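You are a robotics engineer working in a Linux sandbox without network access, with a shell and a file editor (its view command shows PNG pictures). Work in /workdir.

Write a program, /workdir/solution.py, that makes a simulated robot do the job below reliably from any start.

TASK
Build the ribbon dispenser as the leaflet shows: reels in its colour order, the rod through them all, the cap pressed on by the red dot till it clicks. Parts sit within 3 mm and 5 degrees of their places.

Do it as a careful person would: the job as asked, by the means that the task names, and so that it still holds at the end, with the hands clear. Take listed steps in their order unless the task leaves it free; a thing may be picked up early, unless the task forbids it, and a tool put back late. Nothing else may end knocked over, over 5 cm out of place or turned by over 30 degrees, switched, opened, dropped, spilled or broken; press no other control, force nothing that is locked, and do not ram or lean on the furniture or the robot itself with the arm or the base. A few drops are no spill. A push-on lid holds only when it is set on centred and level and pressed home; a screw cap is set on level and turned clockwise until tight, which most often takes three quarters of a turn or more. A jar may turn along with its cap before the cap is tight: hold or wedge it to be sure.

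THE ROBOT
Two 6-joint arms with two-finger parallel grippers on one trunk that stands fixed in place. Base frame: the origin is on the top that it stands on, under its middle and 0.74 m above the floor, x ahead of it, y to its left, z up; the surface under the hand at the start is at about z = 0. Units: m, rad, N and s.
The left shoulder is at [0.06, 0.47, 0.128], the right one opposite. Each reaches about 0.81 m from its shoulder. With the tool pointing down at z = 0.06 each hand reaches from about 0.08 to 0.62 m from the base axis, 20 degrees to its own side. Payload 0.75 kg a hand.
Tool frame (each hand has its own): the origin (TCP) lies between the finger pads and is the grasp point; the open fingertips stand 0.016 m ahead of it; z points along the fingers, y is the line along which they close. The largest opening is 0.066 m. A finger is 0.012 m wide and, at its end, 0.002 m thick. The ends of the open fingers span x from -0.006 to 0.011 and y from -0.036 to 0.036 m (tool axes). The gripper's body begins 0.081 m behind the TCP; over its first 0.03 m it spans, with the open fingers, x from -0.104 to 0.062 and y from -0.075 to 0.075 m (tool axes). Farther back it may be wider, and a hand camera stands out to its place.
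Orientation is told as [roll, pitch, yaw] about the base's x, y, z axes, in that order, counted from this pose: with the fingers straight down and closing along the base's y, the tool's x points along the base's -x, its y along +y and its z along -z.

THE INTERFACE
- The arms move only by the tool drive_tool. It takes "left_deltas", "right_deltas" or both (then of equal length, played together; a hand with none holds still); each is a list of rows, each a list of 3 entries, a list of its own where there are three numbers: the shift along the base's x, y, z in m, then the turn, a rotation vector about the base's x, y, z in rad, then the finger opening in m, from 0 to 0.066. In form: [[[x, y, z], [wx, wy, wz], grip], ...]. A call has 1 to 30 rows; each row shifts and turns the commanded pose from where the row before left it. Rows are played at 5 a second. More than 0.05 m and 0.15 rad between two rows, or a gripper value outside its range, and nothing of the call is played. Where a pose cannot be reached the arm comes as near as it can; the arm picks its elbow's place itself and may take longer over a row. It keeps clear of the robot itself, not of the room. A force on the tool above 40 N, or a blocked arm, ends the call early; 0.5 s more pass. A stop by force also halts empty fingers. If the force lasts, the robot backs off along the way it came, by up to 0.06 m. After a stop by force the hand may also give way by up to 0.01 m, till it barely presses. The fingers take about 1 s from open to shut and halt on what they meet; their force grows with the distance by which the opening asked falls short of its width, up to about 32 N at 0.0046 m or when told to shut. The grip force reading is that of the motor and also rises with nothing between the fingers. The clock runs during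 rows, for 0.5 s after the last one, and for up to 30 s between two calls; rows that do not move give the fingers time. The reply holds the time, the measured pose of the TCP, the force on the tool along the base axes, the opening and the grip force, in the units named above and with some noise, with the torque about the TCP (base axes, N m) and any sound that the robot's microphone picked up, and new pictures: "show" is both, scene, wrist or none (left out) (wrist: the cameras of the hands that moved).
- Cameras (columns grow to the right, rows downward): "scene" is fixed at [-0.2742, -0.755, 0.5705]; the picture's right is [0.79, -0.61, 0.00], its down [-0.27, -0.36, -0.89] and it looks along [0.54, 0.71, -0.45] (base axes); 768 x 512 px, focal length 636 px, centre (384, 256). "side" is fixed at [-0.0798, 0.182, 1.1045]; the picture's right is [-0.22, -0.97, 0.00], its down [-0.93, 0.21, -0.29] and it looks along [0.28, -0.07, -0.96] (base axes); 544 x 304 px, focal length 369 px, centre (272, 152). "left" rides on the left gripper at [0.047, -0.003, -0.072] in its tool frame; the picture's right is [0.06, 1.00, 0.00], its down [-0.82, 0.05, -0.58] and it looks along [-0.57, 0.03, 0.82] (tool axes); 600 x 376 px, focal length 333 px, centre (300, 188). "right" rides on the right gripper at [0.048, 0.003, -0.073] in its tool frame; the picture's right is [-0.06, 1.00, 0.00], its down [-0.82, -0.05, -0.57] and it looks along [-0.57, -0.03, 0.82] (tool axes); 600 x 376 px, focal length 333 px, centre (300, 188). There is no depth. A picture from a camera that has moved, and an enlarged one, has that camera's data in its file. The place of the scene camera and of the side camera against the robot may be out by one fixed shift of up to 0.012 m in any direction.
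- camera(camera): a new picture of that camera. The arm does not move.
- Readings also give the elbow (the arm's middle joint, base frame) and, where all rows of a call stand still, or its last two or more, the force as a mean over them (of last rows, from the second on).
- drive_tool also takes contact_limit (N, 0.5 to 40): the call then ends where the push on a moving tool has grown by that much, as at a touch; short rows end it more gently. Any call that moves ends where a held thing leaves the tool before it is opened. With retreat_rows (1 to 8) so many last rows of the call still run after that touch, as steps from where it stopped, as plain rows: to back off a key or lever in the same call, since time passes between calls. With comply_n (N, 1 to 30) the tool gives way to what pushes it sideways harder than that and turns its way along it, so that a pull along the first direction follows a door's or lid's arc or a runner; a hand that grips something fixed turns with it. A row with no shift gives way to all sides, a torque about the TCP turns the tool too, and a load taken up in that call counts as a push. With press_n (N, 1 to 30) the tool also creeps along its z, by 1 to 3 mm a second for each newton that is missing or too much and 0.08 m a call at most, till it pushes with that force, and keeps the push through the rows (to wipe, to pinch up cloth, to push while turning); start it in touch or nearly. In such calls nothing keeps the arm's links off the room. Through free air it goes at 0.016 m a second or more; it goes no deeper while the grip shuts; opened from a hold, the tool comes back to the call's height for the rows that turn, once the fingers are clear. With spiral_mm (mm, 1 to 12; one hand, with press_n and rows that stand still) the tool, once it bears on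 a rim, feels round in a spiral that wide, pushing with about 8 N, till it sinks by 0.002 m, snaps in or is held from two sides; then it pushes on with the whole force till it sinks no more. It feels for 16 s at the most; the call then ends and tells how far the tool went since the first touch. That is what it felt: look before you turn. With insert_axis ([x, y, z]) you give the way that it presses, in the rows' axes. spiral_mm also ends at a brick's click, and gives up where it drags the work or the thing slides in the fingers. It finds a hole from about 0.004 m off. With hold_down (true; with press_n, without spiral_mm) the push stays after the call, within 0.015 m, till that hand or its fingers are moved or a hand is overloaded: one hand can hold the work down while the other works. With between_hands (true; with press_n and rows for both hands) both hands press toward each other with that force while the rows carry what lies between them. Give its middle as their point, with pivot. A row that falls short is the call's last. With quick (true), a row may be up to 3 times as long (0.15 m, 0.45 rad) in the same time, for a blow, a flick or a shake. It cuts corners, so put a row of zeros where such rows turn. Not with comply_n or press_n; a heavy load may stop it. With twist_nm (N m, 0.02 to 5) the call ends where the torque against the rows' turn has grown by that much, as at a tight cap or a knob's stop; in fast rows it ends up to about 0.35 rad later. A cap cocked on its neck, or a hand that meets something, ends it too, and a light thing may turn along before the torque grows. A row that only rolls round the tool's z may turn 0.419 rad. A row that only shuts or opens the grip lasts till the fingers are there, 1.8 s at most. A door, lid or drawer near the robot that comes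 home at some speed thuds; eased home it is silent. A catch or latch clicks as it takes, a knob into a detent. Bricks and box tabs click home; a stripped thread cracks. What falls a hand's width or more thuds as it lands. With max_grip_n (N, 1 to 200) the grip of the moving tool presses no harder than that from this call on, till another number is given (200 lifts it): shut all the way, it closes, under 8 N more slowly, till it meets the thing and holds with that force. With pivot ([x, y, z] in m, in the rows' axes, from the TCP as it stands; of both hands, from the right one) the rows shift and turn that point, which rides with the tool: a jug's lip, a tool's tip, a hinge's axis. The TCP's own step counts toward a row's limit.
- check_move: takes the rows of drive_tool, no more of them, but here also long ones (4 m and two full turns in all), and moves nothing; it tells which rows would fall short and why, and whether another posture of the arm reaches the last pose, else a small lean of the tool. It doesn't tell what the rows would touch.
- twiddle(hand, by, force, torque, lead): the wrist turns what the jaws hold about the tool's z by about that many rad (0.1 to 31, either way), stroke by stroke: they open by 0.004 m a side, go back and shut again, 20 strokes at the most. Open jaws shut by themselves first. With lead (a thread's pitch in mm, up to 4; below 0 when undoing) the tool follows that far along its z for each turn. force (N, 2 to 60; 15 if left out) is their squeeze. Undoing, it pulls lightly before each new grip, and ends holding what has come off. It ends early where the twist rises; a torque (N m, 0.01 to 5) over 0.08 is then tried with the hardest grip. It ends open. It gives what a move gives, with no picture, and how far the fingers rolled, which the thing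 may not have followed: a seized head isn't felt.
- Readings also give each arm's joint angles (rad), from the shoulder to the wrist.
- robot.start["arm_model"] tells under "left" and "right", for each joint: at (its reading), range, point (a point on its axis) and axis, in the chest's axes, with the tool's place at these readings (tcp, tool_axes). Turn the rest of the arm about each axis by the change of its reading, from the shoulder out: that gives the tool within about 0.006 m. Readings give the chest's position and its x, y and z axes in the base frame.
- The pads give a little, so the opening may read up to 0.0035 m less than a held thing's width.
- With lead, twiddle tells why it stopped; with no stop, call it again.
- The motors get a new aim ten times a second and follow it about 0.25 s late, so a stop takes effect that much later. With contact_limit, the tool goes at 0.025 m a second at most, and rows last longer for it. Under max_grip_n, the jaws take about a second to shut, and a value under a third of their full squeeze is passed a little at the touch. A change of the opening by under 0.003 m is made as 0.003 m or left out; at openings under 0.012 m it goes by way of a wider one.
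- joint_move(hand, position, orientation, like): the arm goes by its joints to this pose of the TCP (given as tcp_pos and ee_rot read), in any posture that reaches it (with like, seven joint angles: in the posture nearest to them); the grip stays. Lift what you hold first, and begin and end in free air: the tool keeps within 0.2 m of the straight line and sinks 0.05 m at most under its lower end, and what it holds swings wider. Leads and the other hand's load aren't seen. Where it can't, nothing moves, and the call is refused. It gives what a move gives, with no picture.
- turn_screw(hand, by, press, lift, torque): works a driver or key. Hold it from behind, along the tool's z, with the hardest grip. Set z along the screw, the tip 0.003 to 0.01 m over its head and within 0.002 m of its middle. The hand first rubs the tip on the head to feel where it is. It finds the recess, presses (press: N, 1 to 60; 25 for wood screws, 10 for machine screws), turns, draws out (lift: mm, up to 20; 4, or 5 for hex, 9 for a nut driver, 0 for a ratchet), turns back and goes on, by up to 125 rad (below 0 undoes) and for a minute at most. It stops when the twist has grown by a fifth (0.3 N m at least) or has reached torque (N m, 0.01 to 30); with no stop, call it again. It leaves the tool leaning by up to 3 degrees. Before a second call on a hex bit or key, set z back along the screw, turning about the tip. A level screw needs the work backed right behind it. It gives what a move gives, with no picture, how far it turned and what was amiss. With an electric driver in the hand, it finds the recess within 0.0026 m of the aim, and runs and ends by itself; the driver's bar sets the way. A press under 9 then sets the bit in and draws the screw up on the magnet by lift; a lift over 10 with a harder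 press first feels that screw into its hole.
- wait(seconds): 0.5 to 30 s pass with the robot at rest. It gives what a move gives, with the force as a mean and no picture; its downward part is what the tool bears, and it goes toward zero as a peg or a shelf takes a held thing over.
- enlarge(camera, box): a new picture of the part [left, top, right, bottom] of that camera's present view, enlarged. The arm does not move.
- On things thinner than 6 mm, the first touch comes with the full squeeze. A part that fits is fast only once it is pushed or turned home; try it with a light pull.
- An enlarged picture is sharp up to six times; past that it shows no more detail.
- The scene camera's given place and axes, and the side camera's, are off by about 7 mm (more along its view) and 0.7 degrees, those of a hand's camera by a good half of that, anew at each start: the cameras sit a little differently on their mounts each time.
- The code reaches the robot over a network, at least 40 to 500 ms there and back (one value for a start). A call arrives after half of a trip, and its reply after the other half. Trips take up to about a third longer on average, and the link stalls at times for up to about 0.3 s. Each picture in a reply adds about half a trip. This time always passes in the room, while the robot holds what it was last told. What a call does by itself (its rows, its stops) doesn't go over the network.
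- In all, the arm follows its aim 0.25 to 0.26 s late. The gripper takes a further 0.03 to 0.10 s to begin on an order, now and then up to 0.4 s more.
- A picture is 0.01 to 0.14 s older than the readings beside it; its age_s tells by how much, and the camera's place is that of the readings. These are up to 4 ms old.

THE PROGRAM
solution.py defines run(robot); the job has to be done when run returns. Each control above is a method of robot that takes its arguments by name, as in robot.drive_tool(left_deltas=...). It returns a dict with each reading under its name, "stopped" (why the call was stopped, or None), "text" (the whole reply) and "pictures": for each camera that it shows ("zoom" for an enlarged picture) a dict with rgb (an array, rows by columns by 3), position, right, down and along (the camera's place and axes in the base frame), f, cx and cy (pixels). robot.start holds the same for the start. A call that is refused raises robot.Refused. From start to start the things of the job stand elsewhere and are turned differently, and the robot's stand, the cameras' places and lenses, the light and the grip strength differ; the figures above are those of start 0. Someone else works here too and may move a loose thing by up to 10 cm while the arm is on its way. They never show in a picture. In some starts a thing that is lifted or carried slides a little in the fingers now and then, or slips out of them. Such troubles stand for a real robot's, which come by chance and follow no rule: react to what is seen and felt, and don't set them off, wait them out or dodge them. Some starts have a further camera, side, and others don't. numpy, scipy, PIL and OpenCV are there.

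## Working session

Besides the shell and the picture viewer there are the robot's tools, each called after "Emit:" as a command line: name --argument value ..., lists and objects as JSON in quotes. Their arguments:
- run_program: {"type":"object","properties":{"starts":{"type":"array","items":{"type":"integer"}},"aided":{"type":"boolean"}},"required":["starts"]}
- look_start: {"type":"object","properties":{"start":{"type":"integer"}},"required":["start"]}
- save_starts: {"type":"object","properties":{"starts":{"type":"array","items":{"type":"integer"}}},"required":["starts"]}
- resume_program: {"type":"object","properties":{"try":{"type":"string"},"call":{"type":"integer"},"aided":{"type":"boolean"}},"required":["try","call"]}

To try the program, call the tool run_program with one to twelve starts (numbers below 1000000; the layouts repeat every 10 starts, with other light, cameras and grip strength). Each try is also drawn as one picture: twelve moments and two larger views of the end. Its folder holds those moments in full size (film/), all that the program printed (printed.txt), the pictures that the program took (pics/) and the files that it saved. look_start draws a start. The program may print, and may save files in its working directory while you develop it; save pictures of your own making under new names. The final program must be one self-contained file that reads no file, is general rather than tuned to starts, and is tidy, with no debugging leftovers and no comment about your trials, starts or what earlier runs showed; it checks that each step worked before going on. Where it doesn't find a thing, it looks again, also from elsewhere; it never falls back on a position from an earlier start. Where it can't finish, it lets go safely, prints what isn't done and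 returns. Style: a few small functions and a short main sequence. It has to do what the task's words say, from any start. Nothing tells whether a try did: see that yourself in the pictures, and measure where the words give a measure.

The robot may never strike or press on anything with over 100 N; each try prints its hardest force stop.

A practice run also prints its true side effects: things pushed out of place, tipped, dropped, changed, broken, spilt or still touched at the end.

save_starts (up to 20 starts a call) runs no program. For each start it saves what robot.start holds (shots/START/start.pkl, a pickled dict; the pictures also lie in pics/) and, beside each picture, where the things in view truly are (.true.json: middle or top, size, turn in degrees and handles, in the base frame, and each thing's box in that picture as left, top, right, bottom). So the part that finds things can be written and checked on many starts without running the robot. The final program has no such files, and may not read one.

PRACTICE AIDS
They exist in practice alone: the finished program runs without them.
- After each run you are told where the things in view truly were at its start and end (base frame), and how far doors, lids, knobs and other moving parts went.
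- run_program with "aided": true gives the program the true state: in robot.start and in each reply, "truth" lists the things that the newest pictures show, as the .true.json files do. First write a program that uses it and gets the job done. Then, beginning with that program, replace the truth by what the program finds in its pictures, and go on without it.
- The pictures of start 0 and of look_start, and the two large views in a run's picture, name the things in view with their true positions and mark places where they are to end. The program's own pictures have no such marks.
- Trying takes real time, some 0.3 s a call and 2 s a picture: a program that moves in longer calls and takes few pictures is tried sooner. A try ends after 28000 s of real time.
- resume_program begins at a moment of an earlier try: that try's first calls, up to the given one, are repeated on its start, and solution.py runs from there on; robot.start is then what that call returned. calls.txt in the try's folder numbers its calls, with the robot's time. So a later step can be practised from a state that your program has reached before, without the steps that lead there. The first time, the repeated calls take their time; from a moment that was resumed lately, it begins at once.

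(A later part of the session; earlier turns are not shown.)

```bash
cd /workdir; ls; wc -l src/*; cat src/g_job.py
```

```text
dev
pics
runs
shots
solution.py
src
src_v14
src_v18
src_v19
src_v20
src_v21
src_v22
src_v23
src_v24
start0
  146 src/a_geom.py
   88 src/b_shapes.py
  150 src/c_fit.py
  152 src/d_arm.py
   82 src/e_see.py
  180 src/f_bench.py
  552 src/g_job.py
 1350 total


# ---------------------------------------------------------------- getting about

def tool_pose(place, yaw=0.0, lean=0.0):
    """Fingers down, leaning away from the camera; at yaw 0 the camera looks along x."""
    return pose(place) @ turn(Z, yaw + 180) @ turn(X, 180) @ turn(Y, -lean)


def hold_pose(arm, place, lean):
    """The tool on a part: the fingers close across the rod's line, and the camera is on the arm's own side."""
    return tool_pose(place, 180 if arm.side == "right" else 0, lean)


def lookout(arm, x, y, lean):
    """A pose high on the arm's own side, from which its camera looks down and toward the other side."""
    side = 1 if arm.side == "left" else -1
    return tool_pose((x, side * y, 290), -90 * side, lean)


def raised(at, height=135):
    return shift(z=max(0, height - at[2, 3])) @ at


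def travel(arm, goal, height=135):
    """Go up, across and down to the goal, or straight there if it is close."""
    if gap(arm.at, goal)[0] > 25:
        climb = [raised(arm.at, height)] if arm.at[2, 3] < height else []
        arm.move(*climb, raised(goal, height))
    arm.settle(goal, within=2.5)


def park(arm):
    if gap(arm.at, lookout(arm, 250, 440, 0))[0] > 40:
        travel(arm, lookout(arm, 250, 440, 0))


# ---------------------------------------------------------------- looking for things

MIDDLE, OUTER, INNER, NEAR = (180, 260, -10), (240, 380, -22), (240, 250, -22), (70, 270, -22)
LOOKOUTS = [MIDDLE, INNER, NEAR, OUTER, (290, 200, -12), (110, 160, -15)]
POSTS = {"right": ((-110, 10), 210, 205, (210, 204, 197, 190)), "left": ((-45, -39), 200, 170, (45, 35, 25, 15, 5, -5))}
MAST = (-50, 0)
RESTS = {ROD: (ROD_REST, shift(-85.5, 0, 24)), BAR: (BOARD, shift(65, 0, 24))}
TUMBLES = {CHEEK: (10, 6, 5, 0, 10, 8), REEL: (12, 6, 3, 0, 6, 12), ROD: (8, 8, 0, 0, 0, 6), BAR: (8, 8, 0, 0, 0, 6)}


def mount_camera(arm, view):
    """Find where the camera sits on the hand, from the open fingers in its picture."""
    guesses = around(arm.at, (-6, -2, 2, 6), (-6, -2, 2, 6), (-5, 5), frame=view.pose)
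    fingers = max((fitted([view], finger_shape(arm.opening), guess, (), (4, 4, 5, 0.4, 0.4, 0.4)) for guess in guesses),
                  key=merit)
    note("mount", view, [fingers], ())
    if fingers.match > 0.85:
        arm.eye, arm.mounted = inv(fingers.pose) @ view.pose, True
        view.pose = arm.at @ arm.eye


def find_base(bench, arm):
    """Find the base, then see it from two more sides, which also shows the errors of this arm."""
    bench.lost = True
    for place in LOOKOUTS:
        travel(arm, lookout(arm, *place))
        view = arm.look()
        if not arm.mounted:
            mount_camera(arm, view)
        covers = bench.covers(but=[BASE, *bench.placed()])
        base = search(view, BASE, "pale", 0, covers, (10, 10, 8, 4, 4, 8), bench.assembly())
        note("base", view, [base] if base else [], covers)
        if arm.mounted and base and base.match > 0.8 and base.seen > 200:
            bench.learn(arm, base)
            for x, lean in ((170, 5), (110, 25)):
                travel(arm, bench.base @ hold_pose(arm, (x if arm is bench.right else -x, 10, 150), lean))
                bench.sight(arm, slack=5)
            bench.lost = False
            return
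    raise Trouble("the base is not found")


def on_rest(view, part, rest, covers):
    """The part, fitted where it would lie on this rest, either way round."""
    guesses = [rest.pose @ turn(Z, yaw) @ RESTS[part.shape][1] for yaw in (0, 180)]
    return max((fitted([view], part.shape, guess, covers, (3, 1.5, 0.3, 1, 0.2, 1)) for guess in guesses), key=merit)


def facing_right(at):
    return at @ turn(Z, 180) if at[1, 0] > 0 else at


def recognise(bench, view, part):
    """The pose of a loose part, if the picture shows it."""
    covers = bench.covers(but=[part])
    if part.shape in RESTS:
        rest = search(view, RESTS[part.shape][0], "dark", 0, covers)
        note("rest", view, [rest] if rest else [], covers)
        body = on_rest(view, part, rest, covers) if rest and rest.match > 0.8 else None
    else:
        body = search(view, part.shape, part.colour, part.heights[0], covers, solid=0.3 if part.shape is REEL else 0.68)
    note(part.name, view, [body] if body else [], covers)
    if not body or body.match < 0.7 or body.seen < 25:
        return None
    return body.pose if part is bench.rod else facing_right(body.pose)


def find(bench, arm, part):
    """Look from one place after another for the part, and for others like it."""
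    first = NEAR if part in (bench.rod, bench.cap) else OUTER
    places = sorted(LOOKOUTS, key=lambda place: place != first)
    for _ in places:
        travel(arm, lookout(arm, *places[part.searches % len(places)]))
        part.searches += 1
        view = arm.look()
        for other in bench.parts:
            if other.shape is part.shape and bench.where(other) is None:
                other.pose = recognise(bench, view, other)
        if part.pose is not None:
            return
    raise Trouble(f"the {part.name} is not found")


def look_closely(bench, arm, part):
    """The pose of the loose part under the hand, or None if it is not there."""
    view, covers, steps, slack = arm.look(), bench.covers(but=[part]), (-10, -5, 0, 5, 10), (5, 5, 3, 1, 1, 4)
    if part is bench.rod:
        rest = best_fit([view], ROD_REST, around(part.pose @ inv(RESTS[ROD][1]), steps, steps), bench.covers(), slack)
        note("pick rest", view, [rest], bench.covers())
        body = on_rest(view, part, rest, covers)
    else:
        yaws = (0, -30, 30, -60, 60, 90) if part is bench.cap else (0,)
        guesses = [guess for yaw in yaws for guess in around(facing_right(part.pose @ turn(Z, yaw)), steps, steps,
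                                                             np.subtract(part.heights, part.pose[2, 3]))]
        body = best_fit([view], part.shape, guesses, covers, slack)
    if body.match < 0.8 and part.shape in TUMBLES:
        rival = scatter_fit(view, part.shape, part.pose, covers, TUMBLES[part.shape])
        say("   scatter", body.match, rival.match, merit(rival) / max(merit(body), 0.01))
        body = rival if rival.match > max(0.78, body.match + 0.15) else body
    note(f"pick {part.name} {tw(inv(part.pose) @ body.pose).round(1)} z {body.pose[2, 3]:.1f}", view, [body], covers)
    mistaken = any(colour_evidence(view, colour, covers)[silhouette(view, [body])].sum() > 0
                   for colour in REEL_ORDER if part.shape is REEL and colour != part.colour)
    return body.pose if body.match > 0.7 and not mistaken else None


def post_helper(bench, arm):
    """Have this hand's camera watch from aside: the far end of a long part is hard to judge from the hand on it."""
    target, distance, height, yaws = POSTS[arm.side]
    for yaw in yaws if bench.helper is None else ():
        goal = bench.base @ shift(*target) @ turn(Z, yaw) @ tool_pose((-distance, 0, height), 0, 10)
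        if np.linalg.norm(goal[:2, 3] - MAST) > 130 and arm.reaches(goal):
            travel(arm, goal)
            say("helper", arm.side, yaw, goal[:3, 3])
            bench.helper = arm
            return


# ---------------------------------------------------------------- handling

NUDGES = [(0, 0), (0, 0), (0.7, 0), (-0.7, 0), (0, 0.7), (0, -0.7), (1.4, 0), (-1.4, 0)]


def nearby(arm, at, margin):
    """The pose moved by this margin toward the shoulder, away from it, and toward the trunk."""
    outward = unit((at[:3, 3] - arm.pivots[0]) * [1, 1, 0])
    return [pose(margin * sense) @ at for sense in (-outward, outward, -X)]


def upright(tool):
    """Whether the hand and its camera stay clear of what stands round the fingers."""
    return -14 < np.degrees(np.arcsin(-tool[2, 0])) < 37


def choose_hold(bench, arm, part):
    """The tool's pose on the part and in the room, such that the arm reaches both the part and its seat."""
    for margin, (place, lean, roll) in itertools.product((10, 4, 0), part.holds):
        hold = hold_pose(arm, place, lean)
        grasp, seat = part.pose @ turn(X, roll) @ hold, bench.base @ part.seat
        ends = [end for at in (grasp, seat @ shift(*part.clear) @ hold, seat @ hold) for end in nearby(arm, at, margin)]
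        above = grasp @ shift(z=-60)
        if upright(grasp) and arm.reaches(raised(above), above, grasp, raised(grasp), *ends):
            say("hold", place, lean, roll, "margin", margin)
            return hold, grasp
    part.pose = None
    raise Trouble(f"the {part.name} is out of reach")


def approach(bench, arm, part):
    """Bring the open hand over the part, until a close look shows it where it was thought to be."""
    arm.grip = OPEN
    for _ in range(5):
        if part.pose is None:
            find(bench, arm, part)
        hold, grasp = choose_hold(bench, arm, part)
        travel(arm, grasp @ shift(z=-60))
        expected, part.pose = part.pose, look_closely(bench, arm, part)
        if part.pose is not None and np.all(np.less(gap(expected @ hold, part.pose @ hold), (8, 5))):
            return hold, part.pose @ inv(expected) @ grasp
    raise Trouble(f"the {part.name} is not where it was seen")


def grasp_at(arm, grasp, width):
    arm.grip = min(OPEN, width + 20)
    arm.settle(grasp @ shift(z=-40), within=1.5)
    arm.settle(grasp, pace=12)
    arm.fingers(0)
    say("grip", arm.opening, tw(inv(grasp) @ arm.at))
    if not width - 7 < arm.opening < width + 3:
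        raise Trouble("the fingers did not get hold")


def pick(bench, arm, part):
    hold, grasp = approach(bench, arm, part)
    grasp_at(arm, grasp, part.width)
    part.hand, part.in_hand, part.taken = arm, inv(hold), (arm.joints, hold)
    arm.move(shift(z=55) @ arm.at, pace=8, free=False)


def back_off(arm, opening):
    arm.fingers(opening)
    arm.move(arm.at @ shift(z=-60), pace=15, free=False)
    arm.grip = OPEN


def let_go(bench, part, opening):
    arm = part.hand
    part.on_base, part.hand = inv(bench.base) @ bench.where(part), None
    back_off(arm, opening)


def put_back(part, along=0):
    """Set the held part down where it was taken from, or this far along its length from there."""
    arm, (joints, hold) = part.hand, part.taken
    aside = pose(along * part.pose[:3, 0])
    goal = shift(z=3) @ aside @ arm.tool(joints) @ pose(inv(hold)[:3, 3] - part.in_hand[:3, 3])
    travel(arm, shift(z=15) @ goal @ shift(z=-40))
    arm.settle(shift(z=15) @ goal)
    arm.move(goal, pace=5, free=False)
    part.hand, part.pose = None, aside @ part.pose
    back_off(arm, min(OPEN, part.width + 20))


def aim_for(bench, part, offset):
    """The tool's pose at which the held part has this pose, counted from its seat."""
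    goal = bench.base @ part.seat @ offset @ inv(part.in_hand)
    if not upright(goal):
        raise Trouble(f"the {part.name} has turned too far in the fingers")
    pad = carry(inv(part.in_hand), PAD)
    if part.shape is REEL and np.any((pad[:, 2] < 4) & (pad[:, 0] * np.sign(part.clear[0]) < -12)):
        raise Trouble(f"the {part.name} has slid so far that the fingers would catch the cheek")
    return goal


def bring(bench, arm, part):
    """Take the part, unless it is in the hand already, and hold it clear of its seat."""
    if not part.hand:
        pick(bench, arm, part)
    travel(arm, aim_for(bench, part, shift(*part.clear)))
    bench.watch(arm)


def line_up(bench, part, offset, within):
    """Bring the held part to this pose, counted from its seat, and correct by what the cameras see."""
    for _ in range(3):
        part.hand.settle(aim_for(bench, part, offset), within=within, pace=12)
        bench.watch(part.hand)
        miss = bench.off_seat(part) - twist(offset) / RADIANS
        say("line up", part.name, offset[:3, 3], miss, "in hand", tw(part.in_hand))
        if np.abs(miss).max() < 1.3 * within:
            return


def enter(bench, part, outward, mouth, depth, within):
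    """Start the held part into its hole, whose mouth it meets this far out from its seat."""
    arm = part.hand
    for pitch, yaw in NUDGES:
        nudge = shift(-pitch) @ turn(Y, pitch) @ turn(Z, yaw)
        line_up(bench, part, pose((mouth + 3) * outward) @ nudge, within)
        arm.move(aim_for(bench, part, pose((mouth - depth) * outward) @ nudge), pace=3, free=False)
        say("enter", part.name, bench.off_seat(part), arm.force)
        bench.watch(arm)
        say("entered", part.name, bench.off_seat(part), "in hand", tw(part.in_hand))
        if bench.off_seat(part)[:3] @ outward < mouth - 0.4 * depth:
            return
        arm.move(pose(bench.base[:3, :3] @ outward * 4) @ arm.at, free=False)
    raise Trouble(f"the {part.name} does not go in")


def lower(bench, part, height):
    """Push the held part down its hole until it is no higher than this above its seat."""
    for extra in (1.5, 2, 4, 6):
        if bench.off_seat(part)[2] > height:
            part.hand.move(aim_for(bench, part, shift(z=height - extra)), pace=3, free=False)
            say("lower", bench.off_seat(part), part.hand.force)


def slide(bench, rod, end, lift):
    """Push the rod on in short steps, a little high so that its tip stays low. If the base goes along, draw back."""
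    for attempt, (pitch, yaw) in enumerate(NUDGES[1:5]):
        start = bench.off_seat(rod)[0] - 8 * (attempt > 0)
        for x in np.linspace(start, end, int(abs(end - start) / 15) + 2):
            nudge = turn(Y, 0.3 * lift + pitch) @ turn(Z, yaw)
            rod.hand.move(aim_for(bench, rod, shift(x, 0, lift) @ nudge), pace=6)
            say("slide", x, bench.off_seat(rod), rod.hand.force)
            bench.watch(rod.hand)
            say("slid", x, bench.off_seat(rod))
            if bench.off_seat(rod)[0] < x - 5:
                say("TROUBLE snag")
                break
        else:
            return
    raise Trouble("the rod is stuck")


def check_seat(bench, arm, part, along=3.5):
    """Look at a part that was let go; if it is not in its place, it counts as loose again."""
    released = part.on_base
    for distance in (70, 45):
        part.on_base = part.seat
        travel(arm, bench.base @ part.seat @ inv(part.in_hand) @ shift(z=-distance))
        views = bench.watch(arm)
        guesses = [*around(bench.base @ part.seat, zs=(5, 10)), bench.base @ released]
        shown = bench.measure(part, views, guesses, np.maximum(part.play, 3 * np.eye(6)[2]))
        say("placed", part.name, shown, bench.off_seat(part))
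        if shown and np.all(np.abs(bench.off_seat(part)) < (along, 2.5, 2.5, 4, 4, 4)):
            part.on_base = part.seat
            return
    part.pose, part.on_base = bench.where(part) if shown else None, None
    raise Trouble(f"the {part.name} is not in its place")


# ---------------------------------------------------------------- the steps of the leaflet

def fit_cheek(bench, arm, cheek):
    if cheek.on_base is None:
        bring(bench, arm, cheek)
        line_up(bench, cheek, shift(cheek.clear[0] / 2, 0, 22), 2)
        enter(bench, cheek, Z, 10, 7, 0.7)
        lower(bench, cheek, 0.5)
        let_go(bench, cheek, OPEN)
    check_seat(bench, arm, cheek)


def set_reel(bench, arm, reel):
    if reel.on_base is None:
        bring(bench, arm, reel)
        line_up(bench, reel, shift(reel.clear[0] / 2, 0, 22), 2)
        enter(bench, reel, Z, 8, 7, 0.9)
        lower(bench, reel, 0.5)
        let_go(bench, reel, OPEN)
    check_seat(bench, arm, reel)


def start_rod(bench, arm, rod):
    """Thread the rod, held by its shaft, until the fingers are close to the cheek."""
    if rod.on_base is None:
        if not rod.hand:
            pick(bench, arm, rod)
        post_helper(bench, bench.other(arm))
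        travel(arm, aim_for(bench, rod, shift(rod.clear[0], 0, 45)), height=100)
        bench.watch(arm)
        line_up(bench, rod, shift(*rod.clear), 1.5)
        enter(bench, rod, -X, 187, 9, 0.9)
        slide(bench, rod, -14 - inv(rod.in_hand)[0, 3], 1)
        let_go(bench, rod, 30)


def hold_knob(bench, arm, rod):
    hold = hold_pose(arm, KNOB_HOLD, 20)
    post_helper(bench, bench.other(arm))
    travel(arm, bench.where(rod) @ hold @ shift(z=-50), height=100)
    views = bench.watch(arm)
    if not bench.measure(rod, views, around(bench.where(rod), range(-18, 19, 6), pitches=(-2, 0, 2)), rod.play):
        raise Trouble("the rod is not where it was left")
    say("rod", bench.off_seat(rod))
    grasp_at(arm, bench.where(rod) @ hold, 22)
    rod.hand, rod.in_hand, rod.on_base = arm, inv(arm.at) @ bench.where(rod), None


def push_rod(bench, arm, rod):
    """Push the rod by its knob through the far cheek, and keep hold of it."""
    if not rod.hand:
        hold_knob(bench, arm, rod)
    if bench.off_seat(rod)[0] < -23:
        slide(bench, rod, -33, 1)
        enter(bench, rod, -X, 27, 9, 1)
    slide(bench, rod, -0.5, 0)
    bench.helper = None


def squeeze(bench, limit):
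    """Both hands bear toward each other along the rod, until the cap clicks or the push has grown to the limit.
    The last of the way is left to the hand that feels less of its own friction."""
    lines, senses = {bench.left: bench.left.at, bench.right: bench.right.at}, {bench.left: 1, bench.right: -1}
    pushing = list(lines)
    with suppress(Trouble):
        for _ in range(60):
            loads, plans = {arm: np.linalg.norm(arm.force) for arm in pushing}, {}
            pushing = pushing if max(loads.values()) < 22 else [min(loads, key=loads.get)]
            if bench.right.clicked or min(loads.values()) > limit:
                break
            for arm, line in lines.items():
                axis, stray = np.r_[senses[arm] * bench.base[:3, 0], 0, 0, 0], way(arm.at, line)
                step = 1.4 * (arm in pushing) * axis + 0.6 * (stray - (stray @ axis) * axis)
                plans[arm] = [arm.aim + np.linalg.solve(arm.chain(arm.joints)[1], step)] * 2
            play(plans)
            say("press", *(tw(inv(bench.base @ AXIS) @ a.at)[:3] for a in lines), *(a.force @ bench.base[:3, :3] for a in lines), [a.side for a in pushing])
    play({arm: [arm.aim + share * (arm.joints + arm.sag - arm.aim) for share in (0.3, 0.6, 1, 1)] for arm in lines})


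def set_on_cap(bench, arm, cap):
    """Push the cap onto the rod, against the hand that holds the knob, as hard as the two grips hold."""
    if not bench.rod.hand:
        push_rod(bench, bench.left, bench.rod)
    arm.clicked = False
    bring(bench, arm, cap)
    enter(bench, cap, X, 14.5, 7.5, 0.8)
    squeeze(bench, 24)


def back_up(bench, arm, x):
    """Set the tips of the shut fingers on the rod's line, this far along it."""
    for lean in (30, 35, 25, 20):
        tips = AXIS @ hold_pose(arm, (x, 0, -2), lean) @ shift(2.4, 0, -16)
        if arm.reaches(bench.base @ tips @ shift(z=-50), bench.base @ tips):
            break
    say("back up", arm.side, lean)
    travel(arm, bench.base @ tips @ shift(z=-50), height=100)
    bench.watch(arm)
    arm.fingers(0)
    arm.settle(bench.base @ tips, pace=10)


def press_cap(bench, arm, cap):
    """A cap that is too stiff for the grips is pressed home between the fingertips."""
    if cap.on_base is None and not (cap.hand and arm.clicked):
        set_on_cap(bench, arm, cap)
    for part in (part for part in (cap, bench.rod) if part.hand):
        let_go(bench, part, 40)
    bench.rod.on_base = bench.rod.seat
    if not arm.clicked:
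        check_seat(bench, arm, cap, along=9)
        back_up(bench, bench.left, -119)
        back_up(bench, bench.right, 123)
        squeeze(bench, 40)
        for hand in (bench.right, bench.left):
            back_off(hand, 0)
    if not arm.clicked:
        raise Trouble("the cap did not click")
    check_seat(bench, arm, cap)


def lay_bar(bench, arm, bar):
    """The reels leave no room for the fingers further down, so the bar slides the last of the way by itself."""
    post_helper(bench, bench.other(arm))
    if bar.on_base is None:
        if not bar.hand:
            pick(bench, arm, bar)
        if arm.opening > bar.width + 0.3:
            put_back(bar, along=-90)
            raise Trouble("the guide bar was gripped askew, and now lies where the hand can stand upright")
        bring(bench, arm, bar)
        enter(bench, bar, Z, 14, 6.5, 0.8)
        lower(bench, bar, 8)
        let_go(bench, bar, 21)
    check_seat(bench, arm, bar)


# ---------------------------------------------------------------- carrying on after trouble

def withdraw(bench, part):
    """Draw the held part back along the line of its seat, if it is on that line."""
    offset, outward = bench.off_seat(part)[:3], unit(np.array(part.clear))
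    left = (part.clear - offset) @ outward
    if left > 0 and np.linalg.norm(np.cross(offset, outward)) < 15:
        part.hand.move(pose(bench.base[:3, :3] @ outward * left) @ part.hand.at, pace=8, free=False)


def recover(bench, arm, part):
    """Stop pushing, and get the hand and what it holds clear."""
    for hand in (bench.left, bench.right):
        hand.relax()
    for held in (held for held in bench.parts if held.hand and held.hand.opening < 2.5):
        last = bench.where(held)
        held.on_base = inv(bench.base) @ last if bench.threaded(held) else None
        held.hand, held.pose = None, shift(*last[:2, 3], held.heights[0]) @ turn(Z, heading(last))
    if not part.hand:
        if arm.at[2, 3] < 100:
            back_off(arm, min(OPEN, max(arm.opening, part.width) + 10))
    elif part is bench.rod and inv(part.in_hand)[0, 3] < 0:
        let_go(bench, part, 40)
    elif not (part is bench.cap and arm.clicked):
        withdraw(bench, part)
        if part.shape in (REEL, CAP):
            put_back(part)


def make_room(bench, arm):
    other = bench.other(arm)
    if other is not bench.helper and not bench.threaded(bench.held(other)):
        park(other)


def prepare(bench, arm):
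    """Know where the base is (an empty hand has to look for it), and get the idle hand out of the way."""
    if bench.lost or not arm.mounted:
        bench.helper, finder = None, bench.other(arm) if bench.held(arm) else arm
        make_room(bench, finder)
        find_base(bench, finder)
    make_room(bench, arm)


def persist(bench, step, arm, part):
    """Do one step; after trouble, get clear and try again. Tells whether it is done."""
    for attempt in range(5):
        try:
            if attempt:
                recover(bench, arm, part)
            prepare(bench, arm)
            step(bench, arm, part)
            return True
        except Trouble as trouble:
            say("TROUBLE", part.name, trouble)
            print(f"Trouble with the {part.name}: {trouble}")
    return False


def clear_away(bench):
    """Set down what is still held, and take both hands out of the way."""
    for part in (part for part in bench.parts[::-1] if part.hand):
        with suppress(Trouble):
            recover(bench, part.hand, part)
            if part.hand and (part is bench.cap or bench.threaded(part)):
                let_go(bench, part, 40)
            elif part.hand:
                put_back(part)
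    for arm in (bench.left, bench.right):
        with suppress(Trouble):
            if arm.at[2, 3] < 100:
                back_off(arm, min(OPEN, arm.opening + 20))
        with suppress(Trouble):
            park(arm)


def run(robot):
    bench = Bench(robot)
    left, right = bench.left, bench.right
    steps = [*((fit_cheek, right, cheek) for cheek in bench.cheeks),
             *((set_reel, left, reel) for reel in bench.reels[::-1]),
             (start_rod, left, bench.rod), (push_rod, left, bench.rod),
             (press_cap, right, bench.cap), (lay_bar, right, bench.bar)]
    while steps and persist(bench, *steps[0]):
        steps.pop(0)
    clear_away(bench)
    print("Not done: " + ", ".join(dict.fromkeys(part.name for _, _, part in steps)) if steps else "Done.")
```

```bash
cd /workdir; cat src/d_arm.py
```

```text
# ---------------------------------------------------------------- the arms

OPEN = 66.0
JOINTS = [0, 1, 3, 4, 5, 6]
BENT = np.array([-np.inf, -np.inf, 0.45, -np.inf, -np.inf, -np.inf])
CAMERA_MOUNT = {"left": untwist(np.array([47.6, -3.0, -73.3, -0.490, -0.461, 1.459])),
                "right": untwist(np.array([47.5, 2.9, -74.0, -0.469, -0.498, 1.574]))}


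class Trouble(Exception):
    """A step did not work."""


class Arm:
    """One arm. Its poses are true ones: the readings with the errors of the joints and the tool taken out."""

    def __init__(self, robot, side):
        self.robot, self.side = robot, side
        model, chest = robot.start["arm_model"][side], 1000 * np.array(robot.start["chest position"])
        self.pivots, self.axes = 1000 * np.array(model["point"])[JOINTS] + chest, unit(np.array(model["axis"])[JOINTS])
        self.zero, self.limits = np.array(model["at"])[JOINTS], np.array(model["range"])[JOINTS]
        self.home = pose(1000 * np.array(model["tcp"]) + chest,
                         Rotation.from_matrix(np.transpose(model["tool_axes"])).as_matrix())
        self.errors, self.sag = np.zeros(12), np.zeros(6)
        self.grip, self.eye, self.mounted, self.clicked = OPEN, CAMERA_MOUNT[side], False, False
        self.read(robot.start)
        self.aim = self.joints

    def chain(self, joints):
        """The tool's pose at these joint angles, and how it moves with each of them."""
        frame, pivots, axes = np.eye(4), [], []
        for pivot, axis, angle in zip(self.pivots, self.axes, joints - self.zero):
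            pivots.append(carry(frame, pivot))
            axes.append(frame[:3, :3] @ axis)
            frame = frame @ pose(pivot, spin(angle * axis)) @ pose(-pivot)
        tool = frame @ self.home
        return tool, np.vstack([np.cross(axes, tool[:3, 3] - pivots).T, np.transpose(axes)])

    def solve(self, goal, joints):
        joints = np.maximum(joints, BENT)
        for _ in range(20):
            tool, slopes = self.chain(joints)
            step = np.linalg.solve(slopes, way(tool, goal))
            joints = joints + step / max(1, np.abs(step).max() / 0.3)
            if np.abs(step).max() < 1e-4:
                return joints
        raise Trouble(f"the {self.side} arm does not reach far enough")

    def read(self, reply):
        axes = Rotation.from_euler("xyz", reply[f"{self.side}_ee_rot"]).as_matrix() @ np.diag([-1, 1, -1])
        told = pose(1000 * np.array(reply[f"{self.side}_tcp_pos"]), axes)
        self.joints = np.array(reply[f"{self.side}_joint angles"])[JOINTS]
        with suppress(Trouble):
            self.joints = self.solve(told, self.joints)
        self.opening, self.force = 1000 * reply[f"{self.side}_opening"], np.array(reply[f"{self.side}_force"])
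        self.clicked |= any(sound in str(reply.get("heard")) for sound in ("snap", "click"))

    def tool(self, joints):
        return self.chain(joints + self.errors[:6])[0] @ untwist(self.errors[6:])

    @property
    def at(self):
        return self.tool(self.joints)

    def path(self, goals, pace=25):
        """The joint readings, row by row, along straight lines through these poses."""
        start, path = self.at, [self.joints]
        for goal in goals:
            step = way(start, goal)
            count = int(max(np.linalg.norm(step[:3]), 250 * np.linalg.norm(step[3:])) / pace) + 1
            for share in np.arange(1, count + 1) / count:
                tool = moved(start, share * step) @ inv(untwist(self.errors[6:]))
                path.append(self.solve(tool, path[-1] + self.errors[:6]) - self.errors[:6])
            start = goal
        if np.any(path[1:] < self.limits[:, 0] + 0.02) or np.any(path[1:] > self.limits[:, 1] - 0.02):
            raise Trouble(f"a joint of the {self.side} arm is at its end")

    def rows(self, aims, whole=False):
        tools, rows = [self.chain(aim)[0] for aim in (self.aim, *aims)], []
        for start, end in zip(tools, tools[1:]):
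            step = way(start, end) * [0.001, 0.001, 0.001, 1, 1, 1]
            count = 1 if whole else int(max(np.linalg.norm(step[:3]) / 0.049, np.linalg.norm(step[3:]) / 0.149)) + 1
            rows += [[(step[:3] / count).tolist(), (step[3:] / count).tolist(), self.grip / 1000]] * count
        return rows

    def reaches(self, *goals):
        try:
            rows = self.rows([self.path(goals[:count + 1])[-1] + self.sag for count in range(len(goals))], whole=True)
            text = self.robot.check_move(**{f"{self.side}_deltas": rows})["text"]
        except (Trouble, self.robot.Refused):
            return False
        if "would fall short" in text: say("   unreachable", text[:300].replace("\n", " "))
        return "would fall short" not in text

    def dead_band(self, at):
        """By how much each joint's aim must lead to beat its friction, which grows with the shoulder's load."""
        reach = np.linalg.norm((carry(at, -200 * Z) - self.pivots[0])[:2])
        return np.array([2.1, np.interp(reach, (200, 400), (12.3, 17.8)), 6.4, 0.9, 2.7, 0.9]) / 1000

    def move(self, *goals, pace=25, free=True):
        """Go through the poses. In free air, what is left of the way goes into the sag."""
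        path = self.path(goals, pace)
        steps = np.diff(path, axis=0)
        senses = np.sign(steps) * (np.abs(steps) > 0.0005)
        leads = senses * self.dead_band(goals[-1])
        aims = [path[0] + leads[0], *(path[1:] + leads)]
        play({self: np.array([*aims, aims[-1], aims[-1], path[-1]]) + self.sag})
        if free:
            miss = np.clip((path[-1] - self.joints) * np.abs(senses[-1]), -0.025, 0.025)
            self.sag = self.sag + (0.8 if np.abs(path[-1] - path[0]).max() > 0.1 else 0.5) * miss

    def settle(self, *goals, within=1.2, pace=25):
        """Go through the poses and end close to the last one, unless something is in the way."""
        sag = self.sag
        self.move(*goals, pace=pace)
        for _ in range(7):
            distance, angle = gap(self.at, goals[-1])
            if self.force[2] > 16 and distance > 2:
                self.sag = sag
                raise Trouble(f"the {self.side} hand met something")
            if max(distance, 2 * angle) < within:
                break
            self.move(goals[-1])

    def relax(self):
        play({self: [self.joints + self.sag] * 3})

    def fingers(self, opening):
        self.grip = opening
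        play({self: [self.aim] * 3})

    def look(self):
        return View(self.robot.camera(camera=self.side)["pictures"][self.side], self.at @ self.eye)


def play(plans):
    """Move the arms together through their joint aims."""
    robot, rows = next(iter(plans)).robot, {arm: arm.rows(aims) for arm, aims in plans.items()}
    for first in range(0, max(map(len, rows.values())), 30):
        try:
            reply = robot.drive_tool(**{f"{arm.side}_deltas": rows[arm][first:first + 30] for arm in plans})
        except robot.Refused as refusal:
            raise Trouble(f"a move was refused: {refusal}") from refusal
        cut_short = reply["stopped"] or "out of reach" in reply["text"]
        for arm, aims in plans.items():
            arm.read(reply)
            arm.aim = arm.joints + arm.sag if cut_short else aims[-1]
        if cut_short:
            raise Trouble(f"a move was cut short: {reply['stopped'] or 'out of reach'}")
```

```bash
cd /workdir; cat src/f_bench.py; cat src/b_shapes.py
```

```text
# ---------------------------------------------------------------- what is where

REEL_ORDER = ("red", "yellow", "green", "blue")
AXIS = shift(0, 10, 48.5)
ARM_DOUBT = np.r_[[0.03] * 6, 1, 1, 1, 0.01, 0.01, 0.01]
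SHAFT_HOLD, KNOB_HOLD = (52, 0, 6), (-15, 0, 0)


@dataclass(eq=False)
class Part:
    """A part of the kit. It lies loose at a pose, is in a hand, or is on the base at a pose in the base's frame."""

    name: str
    shape: Shape
    colour: str
    heights: tuple      # of its origin: on its rest, and on the bare table
    width: float        # between the fingers
    holds: list         # the tool's place on it, its lean and its roll round the part, the best first
    seat: np.ndarray    # its place in the base's frame
    play: tuple         # how freely it lies there
    clear: tuple        # the offset from the seat at which it is clear of everything
    pose = on_base = in_hand = hand = taken = None
    searches = 0


def kit():
    def holds(place, leans, roll=0):
        return [(place, lean, roll) for lean in leans]

    cheeks = [Part("cheek", CHEEK, "pale", (49, 41), 56, holds((0, 0, -3), (20, 25, 30, 15, 35, 10, 0, -8)),
                   AXIS @ shift(x), (0.5, 0.3, 0.5, 0.5, 1, 0.5), (x / 40, 0, 35)) for x in (-80, 80)]
    reels = [Part(f"{colour} reel", REEL, colour, (38, 28), 55,
                  holds((inward, 0, 3), (20, 25, 15, 30)) + holds((inward, 0, 10), (15, 5, -10), -28)
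                  + holds((inward, 0, 3), (10, 0)), AXIS @ shift(x), (2, 0.5, 0.5, 1, 1.5, 1.5), (2 * inward, 0, 70))
             for colour, x, inward in zip(REEL_ORDER, (-60, -20, 20, 60), (3, 0, 0, -3))]
    rod = Part("rod", ROD, "dark", (24, 11), 8, holds(SHAFT_HOLD, (15, 10, 20, 5, 0, -5)),
               AXIS @ shift(-86), (3, 1, 1.5, 1, 1, 0.7), (-222, 0, 0))
    cap = Part("cap", CAP, "red", (20, 11), 22, holds((4, 0, 12.5), (20, 15, 10, 5, 0, -5, -10)),
               AXIS @ shift(99), (3, 1, 1, 1, 2, 2), (35, 0, 0))
    bar_holds = [hold for x, roll in itertools.product((0, 40), (0, -13, -26))
                 for hold in holds((x, 0, 13.5), (5, -5, 12, -10), roll)]
    bar = Part("guide bar", BAR, "dark", (24, 6), 18, bar_holds,
               shift(0, -39, 27), (0.7, 0.7, 3, 2, 2, 0.5), (0, -4, 45))
    return cheeks, reels, rod, cap, bar


class Bench:
    def __init__(self, robot):
        self.left, self.right = Arm(robot, "left"), Arm(robot, "right")
        self.cheeks, self.reels, self.rod, self.cap, self.bar = kit()
        self.parts = [*self.cheeks, *self.reels, self.rod, self.cap, self.bar]
        self.base = self.level = self.helper = self.post = None
        self.lost = True
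        self.doubt = np.diag(np.r_[ARM_DOUBT, ARM_DOUBT, 100, 100, 1] ** 2)

    def where(self, part):
        if part.hand:
            return part.hand.at @ part.in_hand
        return part.pose if part.on_base is None else self.base @ part.on_base

    def off_seat(self, part):
        """How far the part is from its place, in millimetres and degrees."""
        return twist(inv(self.base @ part.seat) @ self.where(part)) / RADIANS

    def threaded(self, part):
        return part is self.rod and self.off_seat(part)[0] > -183 and np.linalg.norm(self.off_seat(part)[1:3]) < 15

    def other(self, arm):
        return self.left if arm is self.right else self.right

    def held(self, arm):
        return next((part for part in self.parts if part.hand is arm), None)

    def placed(self):
        return [part for part in self.parts if part.on_base is not None]

    def assembly(self):
        """The base and what is on it, as one shape."""
        shape = Shape().add(BASE, pose())
        for part in self.placed():
            shape.add(part.shape, part.on_base)
        return shape

    def covers(self, but=()):
        """Everything known that may hide something from a camera."""
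        bodies = [Body(part.shape, self.where(part)) for part in self.parts
                  if part not in but and self.where(part) is not None]
        bodies += [Body(BASE, self.base)] if self.base is not None and BASE not in but else []
        return [Body(hand_cover(arm.opening), arm.at) for arm in (self.left, self.right)] + bodies

    def learn(self, arm, seen):
        """The base lies flat and mostly stays put: what a sight of it says against that is an error of the arm."""
        if self.level is None:
            self.level = shift(*seen.pose[:2, 3]) @ turn(Z, heading(seen.pose))
        tool, slopes = arm.at, np.zeros((6, 27))
        own = np.hstack([arm.chain(arm.joints + arm.errors[:6])[1], np.kron(np.eye(2), tool[:3, :3])])
        own[:3] += np.cross(own[3:].T, seen.pose[:3, 3] - tool[:3, 3]).T
        slopes[:, np.arange(12) + 12 * (arm is self.right)], slopes[[0, 1, 5], [24, 25, 26]] = -own, 1
        to_base = np.kron(np.eye(2), self.level[:3, :3].T)
        slopes, miss = to_base @ slopes, to_base @ way(self.level, seen.pose)
        noise = np.diag((2 * seen.doubt) ** 2 + (RADIANS * [0.4, 0.4, 0.4, 0.15, 0.15, 0.15]) ** 2)
        for push in ([0.3, 0.3, 0.002], [100, 100, 1]):
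            doubt = self.doubt + np.diag(np.r_[np.zeros(24), push] ** 2)
            weights = np.linalg.inv(slopes @ doubt @ slopes.T + noise)
            say("   learn", arm.side, miss / RADIANS, "chi", miss @ weights @ miss)
            if miss @ weights @ miss < 25:
                gain = doubt @ slopes.T @ weights
                step, self.doubt = gain @ miss, doubt - gain @ slopes @ doubt
                self.left.errors, self.right.errors = self.left.errors + step[:12], self.right.errors + step[12:24]
                self.level = moved(self.level, np.r_[step[24:26], 0, 0, 0, step[26]])
                break
        self.base = arm.at @ inv(tool) @ seen.pose

    def locate(self, view, slack=2, sweep=True):
        """The base as the view shows it, with the parts on it as further landmarks."""
        at, slack = self.base, slack * np.array([1, 1, 1, 0.3, 0.3, 0.5])
        covers = self.covers(but=[BASE, *self.placed()])
        if sweep:
            guesses = around(at, (-3, 3), (-2, 2)) + around(at, range(-18, 19, 6), range(-12, 13, 6))
            at = best_fit([view], self.assembly(), guesses, covers, slack, good=0.87).pose
        base = Body(BASE, at, slack)
        bodies = [base, *(Body(part.shape, at @ part.on_base, part.play, base) for part in self.placed())]
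        fit([view], bodies, covers, (5, 3) if sweep else (10, 5, 3))
        note(f"sight {tw(inv(self.base) @ base.pose).round(1)}", view, bodies, covers)
        if sweep and sum((body.match - 0.63) * body.seen for body in bodies) <= 0:
            self.lost = True
            raise Trouble("the base is not where it was")
        return base

    def sight(self, arm, slack=2, sweep=True):
        """A picture by this hand, in which the base is found; its camera's pose is given in the base's frame."""
        view = arm.look()
        base = self.locate(view, slack, sweep)
        view.pose = inv(base.pose) @ view.pose
        self.learn(arm, base)
        return view

    def follow(self):
        """See how far the base has slid since the last watch, by the helper's camera, which has stood still."""
        view = self.helper.look()
        view.pose = self.post
        self.base = self.base @ untwist(twist(inv(self.base) @ self.locate(view).pose) * [1, 1, 0, 0, 0, 1])

    def measure(self, part, views, guesses, slack):
        """Fit a part that is in a hand or on the base to the pictures. Tells how well they show it, 0 if not."""
        body = best_fit(views, part.shape, guesses, self.covers(but=[part]), slack)
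        for view in views: note(f"measure {part.name} {tw(inv(guesses[0]) @ body.pose).round(1)}", view, [body], self.covers(but=[part]))
        shown = body.match > 0.65 and body.seen > 20
        if shown and part.hand:
            part.in_hand = inv(part.hand.at) @ body.pose
        elif shown:
            part.on_base = inv(self.base) @ body.pose
        return shown * body.match

    def check_grip(self, part, views):
        """See how the part sits in the fingers; it may have slid and turned there."""
        before, size = self.where(part), np.linalg.norm(carry(part.in_hand, part.shape.dots[:, :3]), axis=1).max()
        roll = 1.5 if part.shape is CHEEK else 0.05
        for xs, zs in (((-5, 0, 5), (-4, 0, 4, 8)), (range(-15, 16, 5), range(-4, 25, 4))):
            slips = around(before, xs, (0,), zs, np.arange(-2, 3) * 280 / size, part.hand.at)
            match = self.measure(part, views, [self.where(part), *slips[1:]], (2, 0.7, 2, roll, 3, 1.5))
            if match > 0.77:
                return
        if not match:
            raise Trouble(f"the {part.name} is not seen in the fingers")

    def watch(self, arm):
        """See where the base is, and how the part in this hand sits in it; the helper adds a second picture."""
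        part = self.held(arm)
        if self.helper and self.threaded(part):
            return self.follow()
        views = [self.sight(self.helper), self.sight(arm, sweep=False)] if self.helper else [self.sight(arm)]
        for view in views:
            view.pose = self.base @ view.pose
        self.post = views[0].pose
        if part and not self.threaded(part):
            self.check_grip(part, views)
        return views


# ---------------------------------------------------------------- the kit (x runs along the rod, toward the red dot)

def base_shape():
    shape = Shape().box((-100, 100), (-50, 50), (0, 18)).outline(ring(np.array([89, -35, 18]), Z, 6.35), Z)
    for k in (-1, 1):
        shape.box((-73.35, 73.35), (10 + k * 17.1, 10 + k * 23.9), (18, 25.7))
        shape.outline([(k * x, 10 + y, 18) for x, y in [(73.7, -20.3), (86.3, -20.3), (86.3, 20.3), (73.7, 20.3)]], Z)
        shape.lathe((k * 65, -39, 18), Z, [(0, 7), (3, 7)], standing=True)
        shape.lathe((k * 65, -39, 18), Z, [(3, 2.95), (14.7, 2.95), (17, 1.85)], standing=True)
    for x in (-39.85, 0, 39.85):
        shape.box((x - 5.55, x + 5.55), (-6.8, 26.8), (18, 28.5))
    return shape


def cheek_shape():
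    """The origin is the middle of the hole."""
    arch = [(27.9 * np.cos(a), 27.9 * np.sin(a)) for a in np.linspace(0, np.pi, 13)] + [(-27.9, -31), (27.9, -31)]
    shape = Shape().solid(np.array([(x, y, z) for y, z in arch for x in (-5.95, 5.95)]))
    shape.box((-5.95, 5.95), (-20, 20), (-41, -31), standing=False)
    shape.dots = shape.dots[(np.abs(shape.dots[:, 2] + 31) > 0.1) | (np.abs(shape.dots[:, 1]) > 20.1)]
    return shape.outline(ring(5.95 * X, X, 5), X).outline(ring(-5.95 * X, X, 5), -X)


def reel_shape():
    shape = Shape().lathe((0, 0, 0), X, [(-10.5, 26.2), (10.5, 26.2)])
    for k in (-1, 1):
        shape.lathe((0, 0, 0), X, [(k * 12, 28), (k * 10.5, 28)])
        shape.outline(ring(k * 12 * X, X, 7.55), k * X).outline(ring(k * 12 * X, X, 15), k * X)
    return shape


def rod_shape():
    """The origin is where the shaft leaves the knob."""
    shape = Shape().lathe((0, 0, 0), X, [(0, 3.95), (185, 3.95), (187, 2.2)])
    return shape.lathe((0, 0, 0), X, [(-26, 7), (-22, 11), (-3, 11), (0, 9)])


def cap_shape():
    return Shape().lathe((0, 0, 0), X, [(-12.5, 11), (8.5, 11), (12.5, 7)]).outline(ring(-12.5 * X, X, 4.5), -X)


def bar_shape():
    shape = Shape().box((-78, 78), (-9, 9), (-6, 6), standing=False)
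    for x, k in itertools.product((-65, 65), (-1, 1)):
        shape.outline(ring(np.array([x, 0, 6 * k]), Z, 3.5), k * Z)
    return shape


def board_shape():
    shape = Shape().box((-125, -5), (-40, 40), (0, 18)).box((-5, 125), (-40, 40), (0, 7.8))
    return shape.box((15, 24.5), (-40, 40), (7.8, 18)).box((105.5, 115), (-40, 40), (7.8, 18))


def rod_rest_shape():
    shape = Shape().box((-80, 80), (-20, 20), (0, 6.5))
    for x, k in itertools.product((-55, 55), (-1, 1)):
        shape.box((x - 5, x + 5), (k * 4.8, k * 20), (6.5, 24))
    return shape.box((-60, -50), (-5, 5), (6, 20), edges=False).box((50, 60), (-5, 5), (6, 20), edges=False)


def finger_shape(opening):
    """Both fingers in the tool's frame, as the hand's own camera sees them."""
    shape = Shape()
    for k in (-1, 1):
        def at(x, y, z):
            return np.array([x, k * (opening / 2 + y), z])
        for a, b in [(at(7.4, 0, 16), at(-2.4, 0, 16)), (at(-2.4, 0, 16), at(-20.7, 5.1, -34.2)),
                     (at(7.4, 1.85, 16), at(13.5, 15.2, -14.1))]:
            shape.edge(a, b, -Z, -Z)
    return shape


def hand_cover(opening):
    """The hand with a margin round it: no edge is looked for behind this."""
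    shape = Shape().box((-106, 64), (-77, 77), (-250, -79), edges=False)
    for k in (-1, 1):
        wedge = [(x, y, 17) for x in (-3.5, 8.5) for y in (-1, 3)] + [(x, y, -35) for x in (-22, 19) for y in (4, 26)]
        knuckle = list(itertools.product((-30, 30), (4.5, 70), (-38, -60)))
        for points in (wedge, knuckle):
            shape.solid(np.array(points) * [1, k, 1] + k * opening / 2 * Y, edges=False)
    return shape


BASE, CHEEK, REEL, ROD, CAP, BAR = base_shape(), cheek_shape(), reel_shape(), rod_shape(), cap_shape(), bar_shape()
BOARD, ROD_REST = board_shape(), rod_rest_shape()
PAD = np.linspace([(-2.4, 0, 16), (7.4, 0, 16)], [(-13.7, 0, -15), (13.7, 0, -15)], 12).reshape(-1, 3)
```

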